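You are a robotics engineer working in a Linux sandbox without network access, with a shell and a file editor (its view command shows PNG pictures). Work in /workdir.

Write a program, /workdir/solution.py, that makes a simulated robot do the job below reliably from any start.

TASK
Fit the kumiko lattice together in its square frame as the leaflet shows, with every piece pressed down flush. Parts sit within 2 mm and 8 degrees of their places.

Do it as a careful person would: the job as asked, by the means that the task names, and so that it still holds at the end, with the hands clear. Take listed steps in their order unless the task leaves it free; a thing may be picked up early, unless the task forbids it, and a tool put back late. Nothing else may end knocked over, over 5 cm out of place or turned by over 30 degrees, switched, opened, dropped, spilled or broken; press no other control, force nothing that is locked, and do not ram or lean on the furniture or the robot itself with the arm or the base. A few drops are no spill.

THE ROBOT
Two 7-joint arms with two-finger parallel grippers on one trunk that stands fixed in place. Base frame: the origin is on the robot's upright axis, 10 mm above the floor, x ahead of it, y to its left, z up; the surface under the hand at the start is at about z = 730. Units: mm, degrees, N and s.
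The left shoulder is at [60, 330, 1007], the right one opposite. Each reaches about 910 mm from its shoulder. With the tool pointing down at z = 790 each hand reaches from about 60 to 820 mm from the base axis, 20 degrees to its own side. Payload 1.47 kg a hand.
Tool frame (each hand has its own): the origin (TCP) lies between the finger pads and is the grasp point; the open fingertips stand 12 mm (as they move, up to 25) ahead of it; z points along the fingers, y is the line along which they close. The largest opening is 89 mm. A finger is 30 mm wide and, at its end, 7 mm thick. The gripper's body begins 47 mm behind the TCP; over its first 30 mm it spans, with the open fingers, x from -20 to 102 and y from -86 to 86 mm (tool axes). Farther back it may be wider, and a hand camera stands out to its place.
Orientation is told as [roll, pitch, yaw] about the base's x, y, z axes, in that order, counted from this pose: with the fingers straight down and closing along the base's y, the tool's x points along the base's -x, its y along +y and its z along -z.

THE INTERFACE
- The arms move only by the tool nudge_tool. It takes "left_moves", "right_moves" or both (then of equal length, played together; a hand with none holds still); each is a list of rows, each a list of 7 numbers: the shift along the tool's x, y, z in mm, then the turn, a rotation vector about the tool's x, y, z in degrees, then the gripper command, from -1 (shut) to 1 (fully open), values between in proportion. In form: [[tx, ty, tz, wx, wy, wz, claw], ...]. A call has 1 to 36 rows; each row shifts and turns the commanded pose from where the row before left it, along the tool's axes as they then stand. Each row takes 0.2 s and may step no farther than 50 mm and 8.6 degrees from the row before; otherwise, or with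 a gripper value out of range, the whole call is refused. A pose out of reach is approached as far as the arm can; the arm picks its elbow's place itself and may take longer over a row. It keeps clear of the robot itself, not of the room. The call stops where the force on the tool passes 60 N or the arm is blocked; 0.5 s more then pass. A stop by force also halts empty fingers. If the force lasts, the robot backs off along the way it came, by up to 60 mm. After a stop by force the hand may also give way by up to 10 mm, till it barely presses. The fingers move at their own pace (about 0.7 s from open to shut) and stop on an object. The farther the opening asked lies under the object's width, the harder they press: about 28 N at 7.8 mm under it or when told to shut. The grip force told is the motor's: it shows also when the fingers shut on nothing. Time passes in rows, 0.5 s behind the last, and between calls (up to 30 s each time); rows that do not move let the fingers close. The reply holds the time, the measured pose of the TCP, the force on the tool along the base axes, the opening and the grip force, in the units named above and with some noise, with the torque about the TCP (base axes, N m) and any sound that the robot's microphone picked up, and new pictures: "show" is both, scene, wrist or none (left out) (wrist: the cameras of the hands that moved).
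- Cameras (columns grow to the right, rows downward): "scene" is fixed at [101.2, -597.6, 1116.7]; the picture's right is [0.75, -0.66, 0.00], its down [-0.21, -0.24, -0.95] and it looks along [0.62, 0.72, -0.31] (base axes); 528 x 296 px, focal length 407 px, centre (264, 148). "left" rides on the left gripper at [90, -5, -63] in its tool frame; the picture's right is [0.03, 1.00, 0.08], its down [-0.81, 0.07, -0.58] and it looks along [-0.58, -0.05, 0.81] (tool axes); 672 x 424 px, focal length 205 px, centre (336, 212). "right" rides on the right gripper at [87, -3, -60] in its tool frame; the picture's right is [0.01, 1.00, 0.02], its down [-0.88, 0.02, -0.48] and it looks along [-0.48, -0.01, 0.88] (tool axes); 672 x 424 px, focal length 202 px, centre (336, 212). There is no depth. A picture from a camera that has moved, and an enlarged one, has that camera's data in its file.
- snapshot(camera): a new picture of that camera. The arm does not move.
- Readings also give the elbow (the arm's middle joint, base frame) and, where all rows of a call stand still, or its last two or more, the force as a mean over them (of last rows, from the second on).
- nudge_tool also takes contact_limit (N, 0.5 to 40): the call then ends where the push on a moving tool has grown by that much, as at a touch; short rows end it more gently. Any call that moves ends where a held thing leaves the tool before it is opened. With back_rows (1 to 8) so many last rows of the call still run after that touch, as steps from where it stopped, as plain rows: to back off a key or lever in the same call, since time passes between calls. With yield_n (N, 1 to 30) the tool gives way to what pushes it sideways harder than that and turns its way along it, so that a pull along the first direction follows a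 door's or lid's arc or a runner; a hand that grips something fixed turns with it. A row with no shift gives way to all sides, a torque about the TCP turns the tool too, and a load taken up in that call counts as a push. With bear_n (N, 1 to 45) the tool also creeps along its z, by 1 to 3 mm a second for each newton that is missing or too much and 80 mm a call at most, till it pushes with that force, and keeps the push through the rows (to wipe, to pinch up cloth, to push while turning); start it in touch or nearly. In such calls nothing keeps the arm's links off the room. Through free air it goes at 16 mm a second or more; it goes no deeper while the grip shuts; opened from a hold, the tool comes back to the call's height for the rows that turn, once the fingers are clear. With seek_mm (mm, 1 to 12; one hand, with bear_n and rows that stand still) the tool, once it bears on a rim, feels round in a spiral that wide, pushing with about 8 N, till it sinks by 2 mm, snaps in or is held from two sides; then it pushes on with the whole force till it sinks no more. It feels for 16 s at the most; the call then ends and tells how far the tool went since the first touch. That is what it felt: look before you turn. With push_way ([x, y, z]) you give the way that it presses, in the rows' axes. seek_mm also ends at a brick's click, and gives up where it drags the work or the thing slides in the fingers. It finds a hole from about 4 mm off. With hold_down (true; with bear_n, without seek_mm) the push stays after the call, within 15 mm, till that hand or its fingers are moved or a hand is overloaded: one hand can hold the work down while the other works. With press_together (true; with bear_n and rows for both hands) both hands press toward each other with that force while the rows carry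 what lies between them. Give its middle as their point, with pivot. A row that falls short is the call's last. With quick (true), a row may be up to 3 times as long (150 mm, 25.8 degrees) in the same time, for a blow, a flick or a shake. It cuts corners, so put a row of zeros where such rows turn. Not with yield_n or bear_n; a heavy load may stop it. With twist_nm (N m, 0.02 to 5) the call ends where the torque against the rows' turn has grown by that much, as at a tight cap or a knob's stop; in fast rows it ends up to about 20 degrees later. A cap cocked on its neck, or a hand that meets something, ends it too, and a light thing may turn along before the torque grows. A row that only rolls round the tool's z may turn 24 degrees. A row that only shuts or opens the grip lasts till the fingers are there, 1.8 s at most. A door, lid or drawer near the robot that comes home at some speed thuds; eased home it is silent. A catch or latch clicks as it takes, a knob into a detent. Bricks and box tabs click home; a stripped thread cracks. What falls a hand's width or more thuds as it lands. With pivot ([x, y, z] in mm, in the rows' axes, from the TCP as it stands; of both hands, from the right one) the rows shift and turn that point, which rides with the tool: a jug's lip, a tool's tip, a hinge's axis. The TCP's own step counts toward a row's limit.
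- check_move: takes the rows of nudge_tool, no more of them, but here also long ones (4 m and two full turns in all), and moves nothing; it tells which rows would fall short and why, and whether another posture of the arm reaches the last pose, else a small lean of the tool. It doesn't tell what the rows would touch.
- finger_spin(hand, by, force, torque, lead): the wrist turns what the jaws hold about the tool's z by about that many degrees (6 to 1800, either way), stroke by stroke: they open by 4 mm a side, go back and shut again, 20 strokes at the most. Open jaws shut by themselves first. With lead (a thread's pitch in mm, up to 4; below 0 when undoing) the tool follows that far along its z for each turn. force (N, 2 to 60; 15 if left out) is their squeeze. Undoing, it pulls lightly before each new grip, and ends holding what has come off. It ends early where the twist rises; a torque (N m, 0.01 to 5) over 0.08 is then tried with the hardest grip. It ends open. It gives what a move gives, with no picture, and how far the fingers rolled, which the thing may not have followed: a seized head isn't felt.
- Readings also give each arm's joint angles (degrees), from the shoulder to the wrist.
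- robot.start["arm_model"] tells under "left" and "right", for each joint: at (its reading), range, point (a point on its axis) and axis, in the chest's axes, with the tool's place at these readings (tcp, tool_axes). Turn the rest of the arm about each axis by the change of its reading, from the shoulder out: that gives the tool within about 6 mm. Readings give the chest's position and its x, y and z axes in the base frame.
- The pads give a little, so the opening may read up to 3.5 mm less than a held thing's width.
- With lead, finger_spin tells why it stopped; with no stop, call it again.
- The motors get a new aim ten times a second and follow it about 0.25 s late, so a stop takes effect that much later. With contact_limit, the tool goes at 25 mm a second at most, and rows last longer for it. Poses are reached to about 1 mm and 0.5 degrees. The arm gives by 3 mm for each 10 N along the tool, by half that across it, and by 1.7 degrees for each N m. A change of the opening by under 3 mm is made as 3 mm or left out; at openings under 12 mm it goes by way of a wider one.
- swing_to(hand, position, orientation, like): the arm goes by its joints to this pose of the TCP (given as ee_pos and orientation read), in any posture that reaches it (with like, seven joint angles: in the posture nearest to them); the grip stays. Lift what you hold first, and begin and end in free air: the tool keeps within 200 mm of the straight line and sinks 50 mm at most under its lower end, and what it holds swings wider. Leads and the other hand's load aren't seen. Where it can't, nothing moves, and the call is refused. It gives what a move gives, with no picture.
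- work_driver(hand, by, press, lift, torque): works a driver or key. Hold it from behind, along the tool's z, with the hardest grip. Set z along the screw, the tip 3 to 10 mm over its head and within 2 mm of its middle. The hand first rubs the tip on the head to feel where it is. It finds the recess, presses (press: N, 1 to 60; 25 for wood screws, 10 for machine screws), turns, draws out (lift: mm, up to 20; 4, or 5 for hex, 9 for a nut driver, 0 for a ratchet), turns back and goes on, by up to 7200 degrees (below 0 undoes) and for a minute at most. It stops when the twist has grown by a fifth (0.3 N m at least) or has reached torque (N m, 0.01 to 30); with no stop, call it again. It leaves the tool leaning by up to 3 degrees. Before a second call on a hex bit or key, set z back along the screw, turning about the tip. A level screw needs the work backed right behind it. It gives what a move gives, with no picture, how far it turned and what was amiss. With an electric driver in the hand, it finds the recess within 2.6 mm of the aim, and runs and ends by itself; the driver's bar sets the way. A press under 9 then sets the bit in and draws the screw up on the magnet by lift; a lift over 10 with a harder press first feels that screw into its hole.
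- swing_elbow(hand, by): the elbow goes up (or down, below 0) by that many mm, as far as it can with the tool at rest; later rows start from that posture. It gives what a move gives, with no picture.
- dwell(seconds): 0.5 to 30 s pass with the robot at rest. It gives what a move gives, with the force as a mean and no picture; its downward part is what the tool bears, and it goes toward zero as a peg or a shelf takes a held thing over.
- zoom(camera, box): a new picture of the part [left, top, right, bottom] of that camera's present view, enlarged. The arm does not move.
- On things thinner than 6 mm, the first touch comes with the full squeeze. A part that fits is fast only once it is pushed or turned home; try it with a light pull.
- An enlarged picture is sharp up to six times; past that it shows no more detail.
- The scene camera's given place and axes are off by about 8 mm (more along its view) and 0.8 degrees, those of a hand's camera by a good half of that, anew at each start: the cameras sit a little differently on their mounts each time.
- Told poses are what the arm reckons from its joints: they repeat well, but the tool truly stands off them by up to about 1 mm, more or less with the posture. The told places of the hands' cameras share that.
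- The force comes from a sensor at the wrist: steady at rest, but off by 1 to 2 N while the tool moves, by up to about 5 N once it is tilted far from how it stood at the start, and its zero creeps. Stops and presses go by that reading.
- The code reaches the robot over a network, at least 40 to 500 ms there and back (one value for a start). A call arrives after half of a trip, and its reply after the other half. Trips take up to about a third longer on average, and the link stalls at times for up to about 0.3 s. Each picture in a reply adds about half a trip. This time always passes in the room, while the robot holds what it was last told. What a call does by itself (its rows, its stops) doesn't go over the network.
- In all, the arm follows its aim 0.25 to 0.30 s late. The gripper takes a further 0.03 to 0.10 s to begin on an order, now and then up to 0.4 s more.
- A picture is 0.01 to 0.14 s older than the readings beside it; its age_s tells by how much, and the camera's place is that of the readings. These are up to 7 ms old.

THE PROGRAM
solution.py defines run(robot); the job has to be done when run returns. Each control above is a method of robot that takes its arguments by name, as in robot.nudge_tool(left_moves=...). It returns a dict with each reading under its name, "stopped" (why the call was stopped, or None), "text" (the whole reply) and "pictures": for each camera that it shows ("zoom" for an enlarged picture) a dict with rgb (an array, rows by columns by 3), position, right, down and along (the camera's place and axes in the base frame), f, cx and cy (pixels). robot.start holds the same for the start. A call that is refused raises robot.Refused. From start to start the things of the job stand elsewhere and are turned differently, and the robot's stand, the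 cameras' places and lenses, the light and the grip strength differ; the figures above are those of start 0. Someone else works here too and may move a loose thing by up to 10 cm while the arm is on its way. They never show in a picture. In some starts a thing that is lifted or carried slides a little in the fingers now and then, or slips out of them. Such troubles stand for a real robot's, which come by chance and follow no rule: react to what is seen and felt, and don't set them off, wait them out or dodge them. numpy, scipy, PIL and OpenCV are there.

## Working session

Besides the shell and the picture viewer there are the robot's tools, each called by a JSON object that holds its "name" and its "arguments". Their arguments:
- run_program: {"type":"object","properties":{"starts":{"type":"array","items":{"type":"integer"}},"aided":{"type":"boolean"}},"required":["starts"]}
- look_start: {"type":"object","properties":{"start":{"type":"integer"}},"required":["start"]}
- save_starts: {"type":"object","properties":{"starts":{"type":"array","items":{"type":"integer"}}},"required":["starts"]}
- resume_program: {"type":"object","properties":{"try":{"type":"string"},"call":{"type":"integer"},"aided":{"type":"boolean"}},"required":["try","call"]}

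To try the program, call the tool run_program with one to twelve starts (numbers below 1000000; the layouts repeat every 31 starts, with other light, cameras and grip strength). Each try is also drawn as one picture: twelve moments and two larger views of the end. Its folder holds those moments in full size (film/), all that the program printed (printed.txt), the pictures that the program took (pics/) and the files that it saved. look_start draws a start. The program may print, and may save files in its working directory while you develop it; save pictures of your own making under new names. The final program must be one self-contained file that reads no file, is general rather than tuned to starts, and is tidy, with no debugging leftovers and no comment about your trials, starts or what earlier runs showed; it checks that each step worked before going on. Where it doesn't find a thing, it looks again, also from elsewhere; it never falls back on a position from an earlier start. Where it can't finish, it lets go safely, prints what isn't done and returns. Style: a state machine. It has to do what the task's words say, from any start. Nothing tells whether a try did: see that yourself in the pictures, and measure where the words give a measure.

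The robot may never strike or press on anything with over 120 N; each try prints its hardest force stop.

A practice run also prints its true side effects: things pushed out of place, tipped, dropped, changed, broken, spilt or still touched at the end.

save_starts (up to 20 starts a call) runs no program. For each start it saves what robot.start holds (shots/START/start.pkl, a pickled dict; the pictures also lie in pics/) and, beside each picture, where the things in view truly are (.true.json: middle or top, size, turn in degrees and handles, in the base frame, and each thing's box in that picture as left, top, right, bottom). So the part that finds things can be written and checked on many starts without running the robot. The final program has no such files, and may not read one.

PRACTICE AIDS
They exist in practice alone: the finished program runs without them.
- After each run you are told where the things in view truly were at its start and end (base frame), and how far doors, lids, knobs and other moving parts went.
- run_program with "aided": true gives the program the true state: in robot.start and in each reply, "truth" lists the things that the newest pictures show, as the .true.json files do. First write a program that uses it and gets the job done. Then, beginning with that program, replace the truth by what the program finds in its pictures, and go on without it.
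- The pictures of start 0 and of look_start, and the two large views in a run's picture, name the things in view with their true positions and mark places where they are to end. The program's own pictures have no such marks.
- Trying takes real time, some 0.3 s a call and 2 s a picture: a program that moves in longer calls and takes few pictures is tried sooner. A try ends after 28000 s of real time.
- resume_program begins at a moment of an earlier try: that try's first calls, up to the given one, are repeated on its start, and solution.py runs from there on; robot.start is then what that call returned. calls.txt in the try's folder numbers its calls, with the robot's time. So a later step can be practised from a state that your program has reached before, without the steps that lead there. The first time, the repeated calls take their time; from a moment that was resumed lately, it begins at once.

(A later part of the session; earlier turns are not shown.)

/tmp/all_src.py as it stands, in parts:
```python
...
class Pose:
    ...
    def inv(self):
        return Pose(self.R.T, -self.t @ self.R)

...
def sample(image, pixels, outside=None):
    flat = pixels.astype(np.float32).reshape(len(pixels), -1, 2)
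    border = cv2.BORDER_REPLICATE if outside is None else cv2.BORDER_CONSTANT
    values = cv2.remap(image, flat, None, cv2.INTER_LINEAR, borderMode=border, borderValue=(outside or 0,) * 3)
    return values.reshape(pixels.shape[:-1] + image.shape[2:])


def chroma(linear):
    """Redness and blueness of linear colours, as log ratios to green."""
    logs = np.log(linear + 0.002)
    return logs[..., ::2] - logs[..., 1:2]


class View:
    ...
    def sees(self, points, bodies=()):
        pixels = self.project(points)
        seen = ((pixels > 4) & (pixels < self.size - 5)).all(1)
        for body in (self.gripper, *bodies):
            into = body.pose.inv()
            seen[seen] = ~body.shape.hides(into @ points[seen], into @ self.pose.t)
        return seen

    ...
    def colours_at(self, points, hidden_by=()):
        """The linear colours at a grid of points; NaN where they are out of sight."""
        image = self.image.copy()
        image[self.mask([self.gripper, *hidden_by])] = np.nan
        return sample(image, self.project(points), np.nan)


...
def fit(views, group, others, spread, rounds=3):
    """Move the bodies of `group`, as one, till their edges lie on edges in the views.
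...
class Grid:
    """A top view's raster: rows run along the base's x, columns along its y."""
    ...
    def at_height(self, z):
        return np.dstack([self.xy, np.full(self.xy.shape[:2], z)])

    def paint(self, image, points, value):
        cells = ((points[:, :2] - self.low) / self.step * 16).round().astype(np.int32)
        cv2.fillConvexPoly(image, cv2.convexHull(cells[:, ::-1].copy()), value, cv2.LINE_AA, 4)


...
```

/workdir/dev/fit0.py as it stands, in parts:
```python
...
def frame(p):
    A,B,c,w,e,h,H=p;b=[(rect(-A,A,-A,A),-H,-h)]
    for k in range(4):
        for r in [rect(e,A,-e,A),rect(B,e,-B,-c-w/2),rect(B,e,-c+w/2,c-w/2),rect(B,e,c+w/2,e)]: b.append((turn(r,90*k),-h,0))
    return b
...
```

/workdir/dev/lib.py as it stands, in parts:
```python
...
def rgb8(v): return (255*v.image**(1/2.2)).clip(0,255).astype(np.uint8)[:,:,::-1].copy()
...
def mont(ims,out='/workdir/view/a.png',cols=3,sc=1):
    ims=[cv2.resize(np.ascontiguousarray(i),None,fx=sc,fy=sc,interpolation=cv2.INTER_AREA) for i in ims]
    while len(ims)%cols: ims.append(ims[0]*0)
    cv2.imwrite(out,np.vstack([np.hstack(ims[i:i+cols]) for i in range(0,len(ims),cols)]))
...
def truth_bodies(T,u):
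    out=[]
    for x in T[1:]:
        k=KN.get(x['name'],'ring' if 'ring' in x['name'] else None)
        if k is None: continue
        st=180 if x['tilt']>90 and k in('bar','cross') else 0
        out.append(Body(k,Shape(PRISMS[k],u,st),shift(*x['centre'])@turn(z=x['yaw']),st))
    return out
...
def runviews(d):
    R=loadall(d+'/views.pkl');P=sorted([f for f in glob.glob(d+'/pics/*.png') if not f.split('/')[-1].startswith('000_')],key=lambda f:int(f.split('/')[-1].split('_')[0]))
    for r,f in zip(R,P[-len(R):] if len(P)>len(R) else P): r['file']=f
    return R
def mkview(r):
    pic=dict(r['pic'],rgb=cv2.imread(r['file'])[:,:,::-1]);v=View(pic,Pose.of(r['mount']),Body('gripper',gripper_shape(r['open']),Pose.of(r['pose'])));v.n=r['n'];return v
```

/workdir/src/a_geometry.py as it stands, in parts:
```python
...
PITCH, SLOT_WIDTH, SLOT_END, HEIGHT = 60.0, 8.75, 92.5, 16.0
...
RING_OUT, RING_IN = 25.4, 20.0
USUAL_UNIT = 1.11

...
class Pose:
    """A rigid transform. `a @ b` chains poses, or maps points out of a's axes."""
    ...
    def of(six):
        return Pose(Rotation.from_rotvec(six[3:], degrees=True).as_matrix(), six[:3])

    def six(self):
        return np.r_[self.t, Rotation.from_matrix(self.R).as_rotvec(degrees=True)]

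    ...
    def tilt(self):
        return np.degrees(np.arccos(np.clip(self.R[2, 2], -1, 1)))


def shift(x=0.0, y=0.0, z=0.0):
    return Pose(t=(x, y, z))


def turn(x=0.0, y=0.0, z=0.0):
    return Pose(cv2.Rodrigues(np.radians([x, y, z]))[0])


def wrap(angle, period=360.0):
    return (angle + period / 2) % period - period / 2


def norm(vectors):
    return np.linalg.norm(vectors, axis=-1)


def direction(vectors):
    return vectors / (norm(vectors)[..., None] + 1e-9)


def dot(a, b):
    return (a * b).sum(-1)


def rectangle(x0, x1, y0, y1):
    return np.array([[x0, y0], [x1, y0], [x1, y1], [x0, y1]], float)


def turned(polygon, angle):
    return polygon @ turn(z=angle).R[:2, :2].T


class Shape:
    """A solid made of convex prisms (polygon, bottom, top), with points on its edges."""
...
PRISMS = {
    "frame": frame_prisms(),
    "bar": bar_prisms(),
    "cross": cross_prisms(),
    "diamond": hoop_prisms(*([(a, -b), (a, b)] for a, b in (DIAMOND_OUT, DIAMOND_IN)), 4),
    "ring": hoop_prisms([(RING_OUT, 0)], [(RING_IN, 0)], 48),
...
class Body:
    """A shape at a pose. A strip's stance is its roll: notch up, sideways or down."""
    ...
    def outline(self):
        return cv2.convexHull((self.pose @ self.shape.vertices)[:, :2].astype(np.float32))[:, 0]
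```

View /workdir/view/a.png

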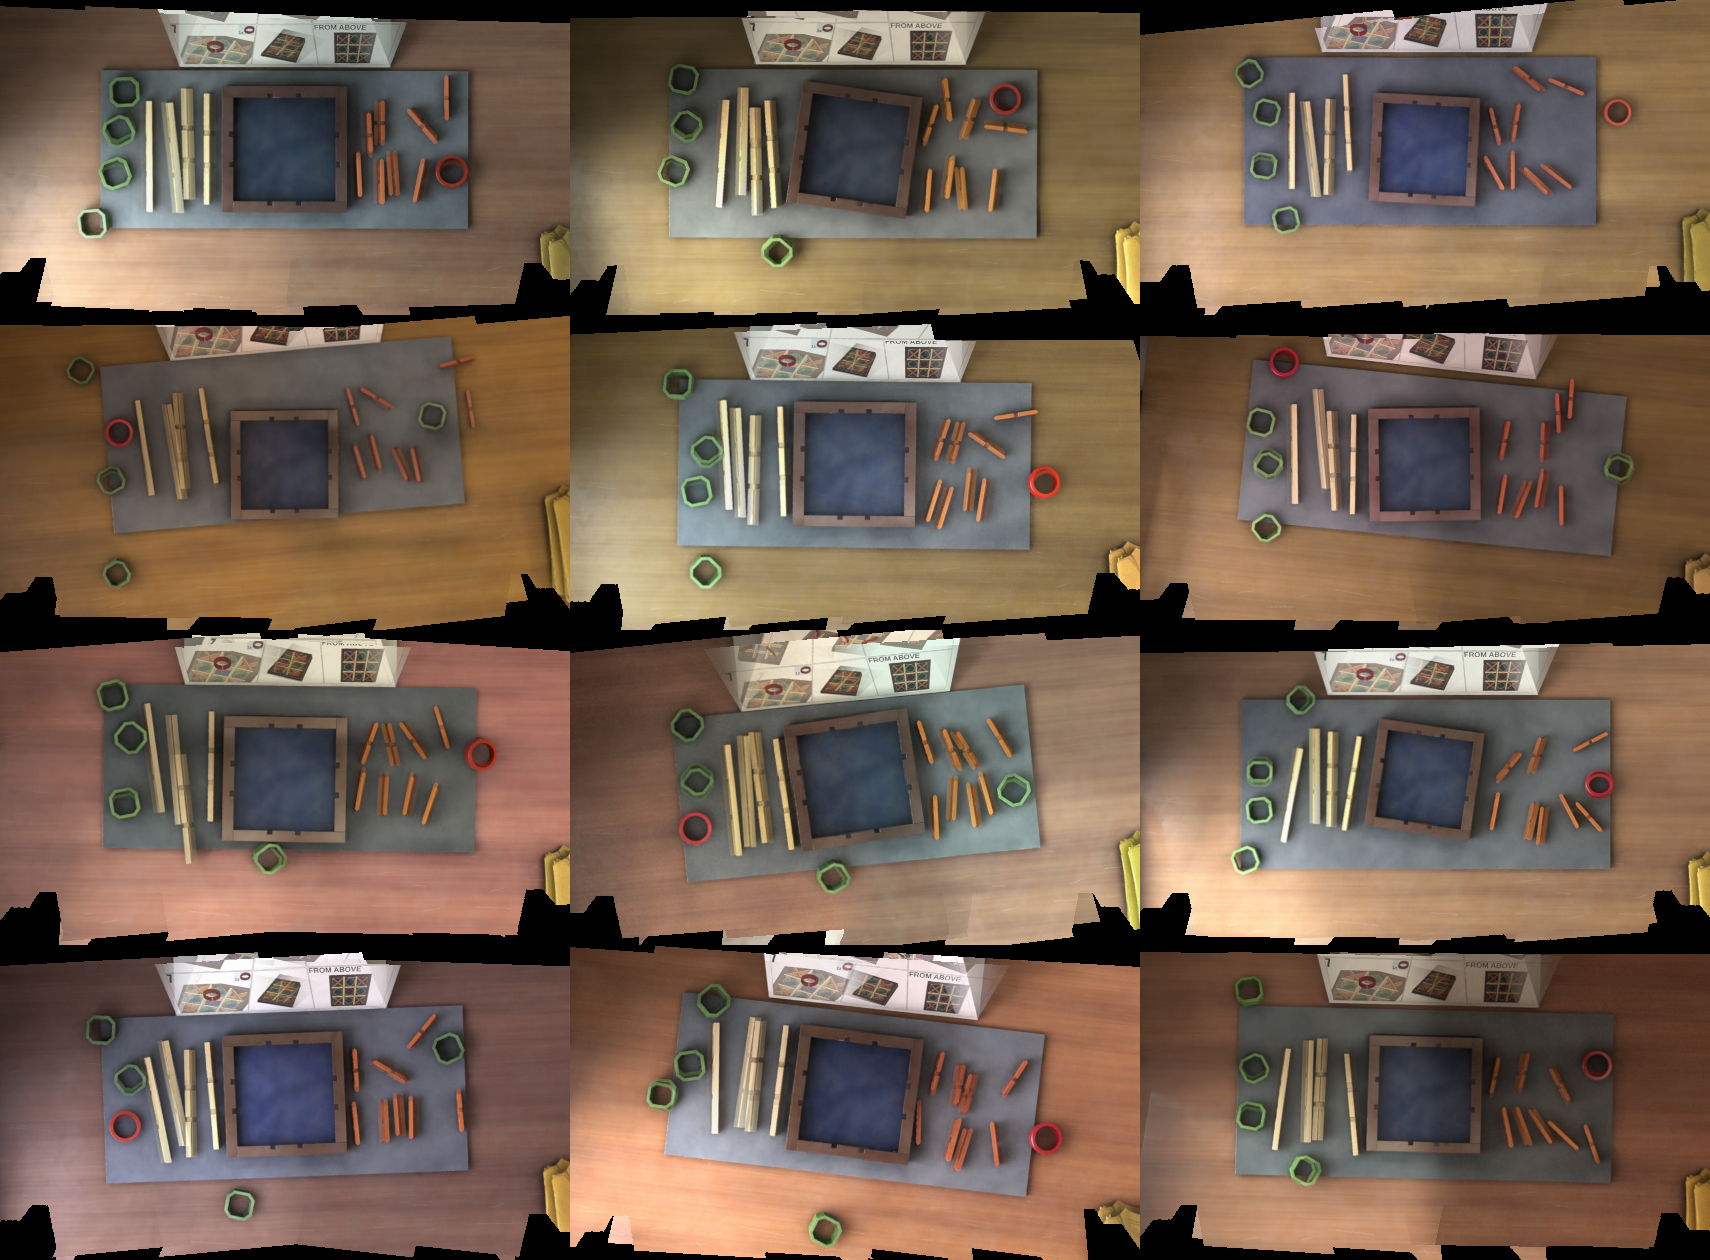

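View /workdir/view/b.png

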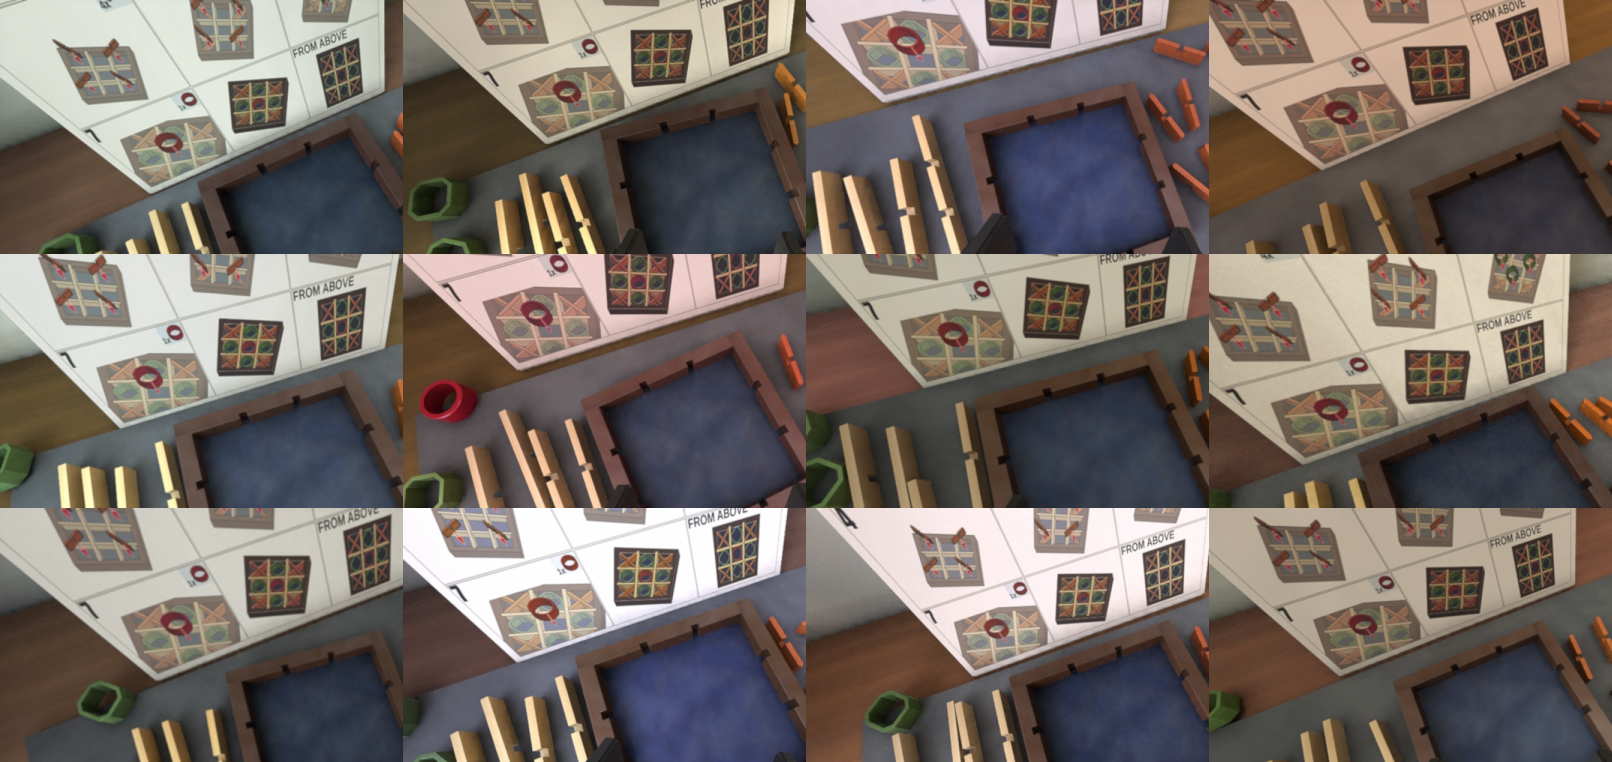

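```bash
cd /workdir && cat > src/c_survey.py <<'E'


# ------------------------------------------------------------------ survey

COUNTS = {"bar": 4, "cross": 8, "diamond": 4, "ring": 1}
STRIPS = ("bar", "cross")
NOTCH_UP, ON_SIDE, NOTCH_DOWN = 0, 90, 180
TINTS = {"bar": (0.3, -0.65), "cross": (1.15, -1.2), "diamond": (-0.3, -0.65), "ring": (1.9, -0.2)}
SEARCH_YAWS = {"bar": range(-90, 90, 2), "cross": range(-90, 90, 5), "diamond": range(0, 90, 9), "ring": [0]}

Mat = namedtuple("Mat", "pose half")


class Kit:
    """Makes bodies of the kit's parts at their measured size."""

    def __init__(self, unit):
        self.unit, self.shapes = unit, {}

    def body(self, kind, pose, stance=0):
        if (kind, stance) not in self.shapes:
            self.shapes[kind, stance] = Shape(PRISMS[kind], self.unit, stance)
        return Body(kind, self.shapes[kind, stance], pose, stance)


def gap(a, b):
    """The widest gap between two convex polygons along any of their sides' normals."""
    normals = direction(np.r_[a - np.roll(a, 1, 0), b - np.roll(b, 1, 0)])[:, ::-1] * (1, -1)
    a, b = a @ normals.T, b @ normals.T
    return np.maximum(a.min(0) - b.max(0), b.min(0) - a.max(0)).max()


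def blend(views, points, layers):
    """Merge the views' top-view layers, each counting most where it looks straight down."""
    layers = np.array(layers)
    weights = np.array([direction(view.pose.t - points)[..., 2:] ** 10 for view in views], np.float32)
    weights *= np.isfinite(layers[..., :1])
    return (np.nan_to_num(layers) * weights).sum(0) / (weights.sum(0) + 1e-9)


def find_mat(views, frame, level):
    """The grey mat under the frame: the rectangle at whose sides the wood's brown begins."""
    grid, best = Grid((-300, -480), (300, 480), 3.0), (-np.inf, None)
    for yaw in range(-15, 16):
        pose = shift(*frame.pose.t[:2], level) @ turn(z=yaw)
        points = pose @ grid.at_height(0)
        blues = [np.diff(chroma(view.colours_at(points, [frame])))[..., 0] for view in views]
        slopes = blend(views, points, [np.dstack(np.gradient(blue)) for blue in blues]).clip(-0.15, 0.15)
        sides, score = [], 0
        for profile, places in ((slopes[:, 40:-40, 0].mean(1), grid.xy[:, 0, 0]),
                                (slopes[55:-55, :, 1].mean(0), grid.xy[0, :, 1])):
            size = np.subtract.outer(places, places) / MAT_SIZE[len(sides)]
            pairs = np.where(abs(size - 1) < 0.12, -np.subtract.outer(profile, profile), -np.inf)
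            sides.append(places[list(np.unravel_index(pairs.argmax(), pairs.shape))])
            score += pairs.max()
        if score > best[0]:
            best = score, Mat(pose @ shift(*np.mean(sides, 1)), np.ptp(sides, axis=1) / 2)
    return best[1]


def edge_field(colours):
    """Edge strength (0 to 1) times the cosine and sine of twice the edge normal's angle."""
    gx, gy = np.gradient(255 * colours ** (1 / 2.2), axis=(0, 1))
    field = np.dstack([dot(gx, gx) - dot(gy, gy), 2 * dot(gx, gy)])
    size = np.sqrt(norm(field))[..., None]
    return field / (size * (size + 8) + 1e-6)


def template_peaks(field, grid, shape, yaws, count):
    """The best places (score, x, y, yaw) for the outline of the shape's top in an edge field."""
    edges = shape.edges[(shape.edges[:, 0, 2] > shape.high[2] - 0.3)]
    radius = int(norm(shape.high[:2]) / grid.step) + 2
    best, best_yaw = np.zeros((2, *field.shape[:2]), np.float32)
    for yaw in yaws:
        cells = (turned(edges[:, 0, :2], yaw) / grid.step).round().astype(int) + radius
        x, y = turned(edges[:, 1, :2], yaw).T
        kernel = np.zeros((2 * radius + 1, 2 * radius + 1, 2), np.float32)
        np.add.at(kernel, tuple(cells.T), np.c_[y * y - x * x, -2 * x * y] / len(edges))
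        score = sum(cv2.filter2D(field[..., k], -1, kernel[..., k], borderType=cv2.BORDER_CONSTANT) for k in (0, 1))
        best_yaw[score > best] = yaw
        best = np.maximum(best, score)
    for _ in range(count):
        cell = np.unravel_index(best.argmax(), best.shape)
        yield best[cell], *grid.xy[cell], best_yaw[cell]
        taken = np.zeros(best.shape, np.uint8)
        length = 0.5 * shape.high[0]
        grid.paint(taken, turned(rectangle(-length, length, -4, 4), best_yaw[cell]) + grid.xy[cell], 255)
        best[taken > 0] = 0


def confirm(views, piece, others):
    """Fit a piece in the three views that look most steeply down on it."""
    views = [view for view in views if view.sees(piece.pose @ piece.shape.vertices).mean() > 0.5]
    views.sort(key=lambda view: -direction(view.pose.t - piece.pose.t)[2])
    pitch = 1.5 if piece.kind == "bar" else 6
    return fit(views[:3], [piece], others, (3, 3, 4, 5, pitch, pitch / 2)).support


def find_pieces(views, kit, mat, known):
    """The loose pieces in the views, as many as the kit has besides the known bodies."""
    grid = Grid(mat.pose.t[:2] - (380, 600), mat.pose.t[:2] + (270, 600), 1.5)
    missing = {kind: count - sum(body.kind == kind for body in known) for kind, count in COUNTS.items()}
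    on_mat = mat.pose @ Grid(-mat.half, mat.half, 6.0).at_height(0)
    greys = [chroma(view.colours_at(on_mat, known)).reshape(-1, 2) for view in views]
    greys = [np.nanmedian(np.r_[grey, np.zeros((50, 2))], 0) for grey in greys]
    guesses = []
    for height in (HEIGHT * kit.unit, HEIGHT * kit.unit - MAT_THICKNESS, 7 * kit.unit - MAT_THICKNESS):
        points = grid.at_height(mat.pose.t[2] + height)
        colours = [view.colours_at(points, known) for view in views]
        field = cv2.GaussianBlur(blend(views, points, [edge_field(c) for c in colours]), (0, 0), 0.7)
        tint = blend(views, points, [chroma(c) - grey for c, grey in zip(colours, greys)])
        for kind, stance in itertools.product(COUNTS, (NOTCH_DOWN, ON_SIDE)):
            shape = kit.body(kind, None, stance).shape
            if not missing[kind] or height < 2 * shape.high[2] - MAT_THICKNESS - 3:
                continue
            alike = cv2.dilate(np.exp(-(norm(tint - TINTS[kind]) / 0.8) ** 2), np.ones((5, 5))).astype(np.float32)
            for _, x, y, yaw in template_peaks(field * alike[..., None], grid, shape, SEARCH_YAWS[kind], missing[kind] + 2):
                pose = shift(x, y, mat.pose.t[2] + height - shape.high[2]) @ turn(z=yaw)
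                rim = (pose @ shape.edges[:, 0])[None, :, :2]
                likeness = sample(alike, ((rim - grid.low) / grid.step)[..., ::-1]).mean()
                if likeness > 0.3:
                    piece = kit.body(kind, pose, stance if kind in STRIPS else 0)
                    guesses.append((confirm(views, piece, known), likeness, piece, _))
    pieces = []
    for support, likeness, piece, _ in sorted(guesses, key=lambda guess: -guess[0] * guess[1] ** 0.3):
        crowded = any(gap(piece.outline(), other.outline()) < -2 for other in pieces)
        piece.info = support, likeness, _
        if support > 0.25 and missing[piece.kind] and not crowded:
            missing[piece.kind] -= 1
            pieces.append(piece)
        elif not crowded: REJ.append(piece)
    return pieces
E
sed -i 's/^USUAL_UNIT = 1.11/USUAL_UNIT = 1.11\n\n# The mat under the kit, in mm.\nMAT_SIZE, MAT_THICKNESS = (330.0, 730.0), 9.0/' src/a_geometry.py
cat > dev/u5.py <<'E'
from lib import *
for s in map(int,sys.argv[1:]):
    d=f'/workdir/runs/010_start{s}';u,fr,mo=pickle.load(open(d+'/cal.pkl','rb'));fr=Pose.of(fr)
    V=[mkview(r) for r in runviews(d) if r['zoom']];V=V[1:5]+V[6:]
    kit=Kit(u);F=kit.body('frame',fr);t=time.time();mat=find_mat(V,F,fr.t[2]-18*u);t1=time.time()
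    REJ=[];P=find_pieces(V,kit,mat,[F])
    print(s,'mat',mat.pose.six()[[0,1,5]],mat.half*2,'%.1f %.1f'%(t1-t,time.time()-t1),len(P),'min',[(p.kind,np.round(p.info,2)) for p in P[-2:]],'rej',[(p.kind,p.stance,np.round(p.info,2)) for p in REJ[:2]])
    T=truth_bodies(json.load(open(f'/workdir/shots/{s%31}/pics/000_scene.true.json'))['things'],u);E=[];D=[]
    for b in T:
        p=min([p for p in P if p.kind==b.kind],key=lambda p:norm(p.pose.t-b.pose.t));e=np.r_[p.pose.t-b.pose.t,wrap(p.pose.yaw()-b.pose.yaw(),90)];E.append(e)
        if abs(e).max()>2.5 or p.stance==90: print('    BAD',b.kind,b.pose.t,e,p.stance,p.info,p.pose.tilt())
        if b.kind in STRIPS:
            o=[F]+[q for q in P if q is not p];a=[confirm(V,kit.body(p.kind,p.pose,st),o) for st in (b.stance,180-b.stance)];D.append(a[0]-a[1])
    print('    maxerr',abs(np.array(E)).max(0),'stance',np.array(D))
    pickle.dump((mat.pose.six(),mat.half,[(p.kind,p.stance,p.pose.six()) for p in P]),open(d+'/found.pkl','wb'))
E
cd dev; export OMP_NUM_THREADS=1 OPENBLAS_NUM_THREADS=1; python3 u5.py 124 125 126 127 128 129 > /tmp/o1 2>&1 & python3 u5.py 130 131 132 133 134 135 > /tmp/o2 2>&1; wait; cat /tmp/o1 /tmp/o2
```

```text
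Traceback (most recent call last):
  File "/workdir/dev/u5.py", line 6, in <module>
    REJ=[];P=find_pieces(V,kit,mat,[F])
             ~~~~~~~~~~~^^^^^^^^^^^^^^^
  File "/tmp/all_src.py", line 541, in find_pieces
    elif not crowded: REJ.append(piece)
                      ^^^
NameError: name 'REJ' is not defined
Traceback (most recent call last):
  File "/workdir/dev/u5.py", line 6, in <module>
    REJ=[];P=find_pieces(V,kit,mat,[F])
             ~~~~~~~~~~~^^^^^^^^^^^^^^^
  File "/tmp/all_src.py", line 541, in find_pieces
    elif not crowded: REJ.append(piece)
                      ^^^
NameError: name 'REJ' is not defined
```

```bash
cd /workdir/dev; echo "REJ=[]" >> lib.py; sed -i 's/REJ=\[\];P/REJ.clear();P/' u5.py; sed -i '1s/^/import os;os.environ["OMP_NUM_THREADS"]=os.environ["OPENBLAS_NUM_THREADS"]="1"\n/' lib.py; python3 u5.py 124 125 126 127 128 129 > /tmp/o1 2>&1 & python3 u5.py 130 131 132 133 134 135 > /tmp/o2 2>&1; wait; cat /tmp/o1 /tmp/o2 | sed 's/array//g'
```

```text
124 mat [691.9   74.97   0.  ] [318. 738.] 2.1 28.1 17 min [('cross', ([0.5 , 0.87, 0.52])), ('cross', ([0.47, 0.83, 0.48]))] rej [('bar', 90, ([0.31, 0.75, 0.34])), ('cross', 90, ([0.29, 0.33, 0.2 ]))]
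    BAD bar [692. 227. 749.] [  0.45   4.33 -14.65  -0.2 ] 180 (0.5664818286895752, np.float32(0.9762879), np.float32(0.6379962)) 6.062967640703246
    maxerr [ 1.4   4.33 14.65  0.66] stance [-0.05  0.01  0.12  0.1   0.06  0.05  0.04  0.04  0.06  0.06  0.08  0.05]
125 mat [652.95  -0.72   0.  ] [336. 738.] 2.1 27.7 17 min [('cross', ([0.49, 0.91, 0.45])), ('cross', ([0.47, 0.92, 0.43]))] rej [('bar', 90, ([0.48, 0.93, 0.49])), ('bar', 90, ([0.48, 0.92, 0.53]))]
    BAD bar [654. 164. 753.] [-0.72  1.12  3.64 -0.58] 180 (0.6322523951530457, np.float32(0.9585525), np.float32(0.7135167)) 9.215476185152536
    BAD bar [640. 196. 753.] [ 13.28 -30.88   3.64   2.42] 180 (0.6322523951530457, np.float32(0.9585525), np.float32(0.7135167)) 9.215476185152536
    maxerr [13.28 30.88  3.64  2.42] stance [0.   0.   0.13 0.15 0.04 0.03 0.05 0.06 0.04 0.08 0.07 0.07]
126 mat [624.37 -17.27   0.  ] [336. 708.] 2.0 23.5 17 min [('cross', ([0.51, 0.83, 0.47])), ('cross', ([0.48, 0.82, 0.45]))] rej [('bar', 180, ([0.5 , 0.96, 0.63])), ('bar', 180, ([0.47, 0.95, 0.64]))]
    maxerr [0.97 1.07 1.77 1.07] stance [0.07 0.02 0.14 0.09 0.03 0.04 0.03 0.01 0.05 0.02 0.03 0.06]
127 mat [698.17 -20.47   5.  ] [336. 705.] 1.9 24.9 17 min [('cross', ([0.38, 0.58, 0.36])), ('cross', ([0.33, 0.48, 0.14]))] rej [('bar', 180, ([0.34, 0.93, 0.58])), ('bar', 180, ([0.32, 0.95, 0.57]))]
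    BAD cross [ 756. -162.  765.] [ 15.55 -46.19   0.32  44.12] 180 (0.3830069899559021, np.float32(0.5767859), np.float32(0.35695776)) 5.286136147675811
    maxerr [15.55 46.19  2.32 44.12] stance [0.06 0.06 0.11 0.07 0.02 0.02 0.04 0.11 0.02 0.02 0.03 0.02]
128 mat [645.3  -74.61  -1.  ] [333. 705.] 1.9 27.6 17 min [('cross', ([0.54, 0.98, 0.54])), ('ring', ([0.56, 0.6 , 0.33]))] rej [('bar', 180, ([0.45, 0.93, 0.65])), ('cross', 90, ([0.3 , 0.72, 0.36]))]
    maxerr [0.83 1.12 1.48 0.73] stance [0.02 0.02 0.13 0.12 0.04 0.05 0.03 0.04 0.06 0.08 0.06 0.06]
129 mat [683.53 -23.85  -6.  ] [324. 750.] 2.0 26.6 17 min [('cross', ([0.5 , 0.64, 0.4 ])), ('cross', ([0.5 , 0.63, 0.36]))] rej [('bar', 90, ([0.46, 0.97, 0.45])), ('bar', 90, ([0.45, 0.97, 0.48]))]
    maxerr [0.67 0.9  2.07 0.92] stance [0.   0.04 0.11 0.14 0.03 0.03 0.05 0.06 0.   0.06 0.03 0.04]
130 mat [683.46 -10.64  -1.  ] [327. 747.] 2.0 28.1 17 min [('cross', ([0.48, 1.  , 0.54])), ('cross', ([0.45, 1.  , 0.67]))] rej [('cross', 90, ([0.25, 0.45, 0.24])), ('cross', 90, ([0.23, 0.42, 0.2 ]))]
    maxerr [0.89 2.   1.71 0.69] stance [0.03 0.03 0.13 0.07 0.04 0.02 0.05 0.05 0.02 0.05 0.04 0.06]
131 mat [675.81 101.53   6.  ] [327. 711.] 2.0 28.2 17 min [('cross', ([0.51, 0.97, 0.61])), ('cross', ([0.49, 0.96, 0.6 ]))] rej [('bar', 90, ([0.34, 0.94, 0.42])), ('bar', 90, ([0.3 , 0.94, 0.46]))]
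    maxerr [1.17 0.77 1.87 0.52] stance [0.06 0.04 0.1  0.04 0.01 0.03 0.   0.08 0.04 0.07 0.06 0.04]
132 mat [665.73 -15.88   0.  ] [336. 738.] 1.9 23.3 17 min [('cross', ([0.53, 1.  , 0.61])), ('ring', ([0.54, 0.79, 0.44]))] rej [('bar', 180, ([0.53, 0.86, 0.6 ])), ('bar', 180, ([0.47, 0.86, 0.58]))]
    maxerr [1.21 0.92 1.15 1.15] stance [0.04 0.03 0.12 0.12 0.04 0.03 0.04 0.   0.03 0.08 0.04 0.07]
133 mat [680.41 -32.5    2.  ] [333. 723.] 2.0 27.7 17 min [('cross', ([0.55, 0.97, 0.47])), ('cross', ([0.47, 0.94, 0.5 ]))] rej [('bar', 180, ([0.34, 0.92, 0.59])), ('cross', 90, ([0.36, 0.62, 0.25]))]
    maxerr [0.68 2.12 1.59 0.75] stance [0.05 0.04 0.13 0.11 0.06 0.05 0.03 0.05 0.06 0.09 0.08 0.04]
134 mat [714.71 -75.91  -7.  ] [330. 732.] 2.1 28.6 17 min [('cross', ([0.49, 0.89, 0.6 ])), ('cross', ([0.51, 0.77, 0.48]))] rej [('bar', 180, ([0.48, 0.82, 0.54])), ('bar', 180, ([0.43, 0.81, 0.55]))]
    maxerr [0.84 0.81 1.43 0.83] stance [0.07 0.03 0.1  0.12 0.05 0.04 0.05 0.04 0.06 0.07 0.07 0.04]
135 mat [702.36  69.28  -1.  ] [339. 753.] 2.0 28.4 16 min [('cross', ([0.38, 0.95, 0.53])), ('cross', ([0.37, 0.97, 0.52]))] rej [('bar', 180, ([0.35, 0.86, 0.54])), ('bar', 180, ([0.34, 0.86, 0.56]))]
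    BAD cross [ 602. -262.  748.] [ 0.79 -1.   -3.46 -0.06] 180 (0.4410369098186493, np.float32(0.9323357), np.float32(0.53923196)) 0.24894546725575384
    BAD cross [ 720. -202.  748.] [ 0.06 -1.11 -4.45 -0.41] 180 (0.3782947361469269, np.float32(0.9476321), np.float32(0.5314906)) 0.8980877546594239
    BAD cross [634. -93. 748.] [ 0.23 -0.22 -4.34 -0.51] 180 (0.4894760549068451, np.float32(0.9485871), np.float32(0.5478531)) 0.6471024905849273
    BAD cross [ 636. -124.  748.] [ 1.07 -0.2  -3.78 -0.45] 180 (0.45670345425605774, np.float32(0.95601934), np.float32(0.537716)) 0.23520163350075035
    maxerr [1.39 1.11 4.45 0.51] stance [0.04 0.04 0.13 0.09 0.03 0.04 0.01 0.   0.03 0.03 0.03 0.05]
```

```bash
cd /workdir/dev; cat > u6.py <<'E'
from lib import *
ims=[]
for s in (127,135):
    d=f'/workdir/runs/010_start{s}';u,fr,mo=pickle.load(open(d+'/cal.pkl','rb'));fr=Pose.of(fr)
    R=[r for r in runviews(d) if r['zoom']];R=R[1:5]+R[6:];V=[mkview(r) for r in R]
    kit=Kit(u);T=truth_bodies(json.load(open(f'/workdir/shots/{s%31}/pics/000_scene.true.json'))['things'],u)
    for v,r in zip(V,R):
        G=[kit.body('frame',fr)]+[kit.body(b.kind,b.pose,b.stance) for b in T];m=fit([v],G,[],(2,2,2,.1,.1,.3));print(v.pose.t,(fr.inv()@G[0].pose).six(),m,r['pic']['age_s'])
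    ims+=[rgb8(v) for v in V[4:7]]
mont(ims,sc=.9)
E
python3 u6.py
```

```text
[ 551.06   85.77 1083.48] [ 0.1   0.34 -0.54 -0.02 -0.05  0.05] Match(support=0.5251471996307373, count=1090) 0.033
[ 732.36   85.87 1083.98] [-0.42  0.65 -0.58 -0.1  -0.13  0.02] Match(support=0.5237991809844971, count=1323) 0.03
[ 731.86  295.67 1083.38] [-0.63  0.04 -0.71 -0.1   0.07 -0.08] Match(support=0.5348855257034302, count=886) 0.037
[ 552.46  295.57 1083.58] [ 0.   -0.08 -0.16  0.01  0.06  0.02] Match(support=0.5142785310745239, count=828) 0.022
[ 553.31 -140.22 1091.72] [-0.   -0.19  0.7   0.04  0.09  0.06] Match(support=0.43898746371269226, count=875) 0.025
[ 734.84 -141.4  1091.73] [ 0.01 -0.79  0.8   0.08  0.    0.08] Match(support=0.4613780677318573, count=1386) 0.034
[ 734.43 -349.39 1092.22] [-0.24 -0.91  0.73  0.05  0.02  0.1 ] Match(support=0.4408720135688782, count=1008) 0.031
[ 553.73 -349.69 1091.63] [-0.33 -0.37  1.01  0.06  0.04  0.03] Match(support=0.4817209541797638, count=559) 0.04
[ 611.98  183.14 1073.12] [ 0.11  0.   -0.   -0.02  0.11  0.01] Match(support=0.5509628653526306, count=1541) 0.092
[ 792.85  184.29 1071.92] [ 0.11 -0.45 -0.14  0.05  0.06  0.01] Match(support=0.5538740158081055, count=1557) 0.079
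[ 793.45  394.31 1072.72] [ 0.31 -0.07  0.72 -0.08 -0.1   0.02] Match(support=0.5250716805458069, count=1013) 0.1
[ 612.92  392.25 1072.22] [-0.12 -0.18  0.8  -0.18 -0.02 -0.02] Match(support=0.5573312044143677, count=1076) 0.1
[ 615.8   -38.69 1064.77] [ 0.43 -0.01 -1.57  0.1   0.02  0.11] Match(support=0.5120531916618347, count=1164) 0.107
[ 795.8   -38.99 1064.47] [ 0.17  0.47 -0.36  0.2   0.    0.13] Match(support=0.5305001139640808, count=1085) 0.105
[ 796.49 -246.62 1066.17] [-0.35  0.86 -1.25  0.06 -0.    0.22] Match(support=0.4312366247177124, count=858) 0.092
[ 615.29 -248.2  1065.07] [ 0.7  -1.06 -2.37  0.02  0.03 -0.02] Match(support=0.5217958092689514, count=832) 0.112
```

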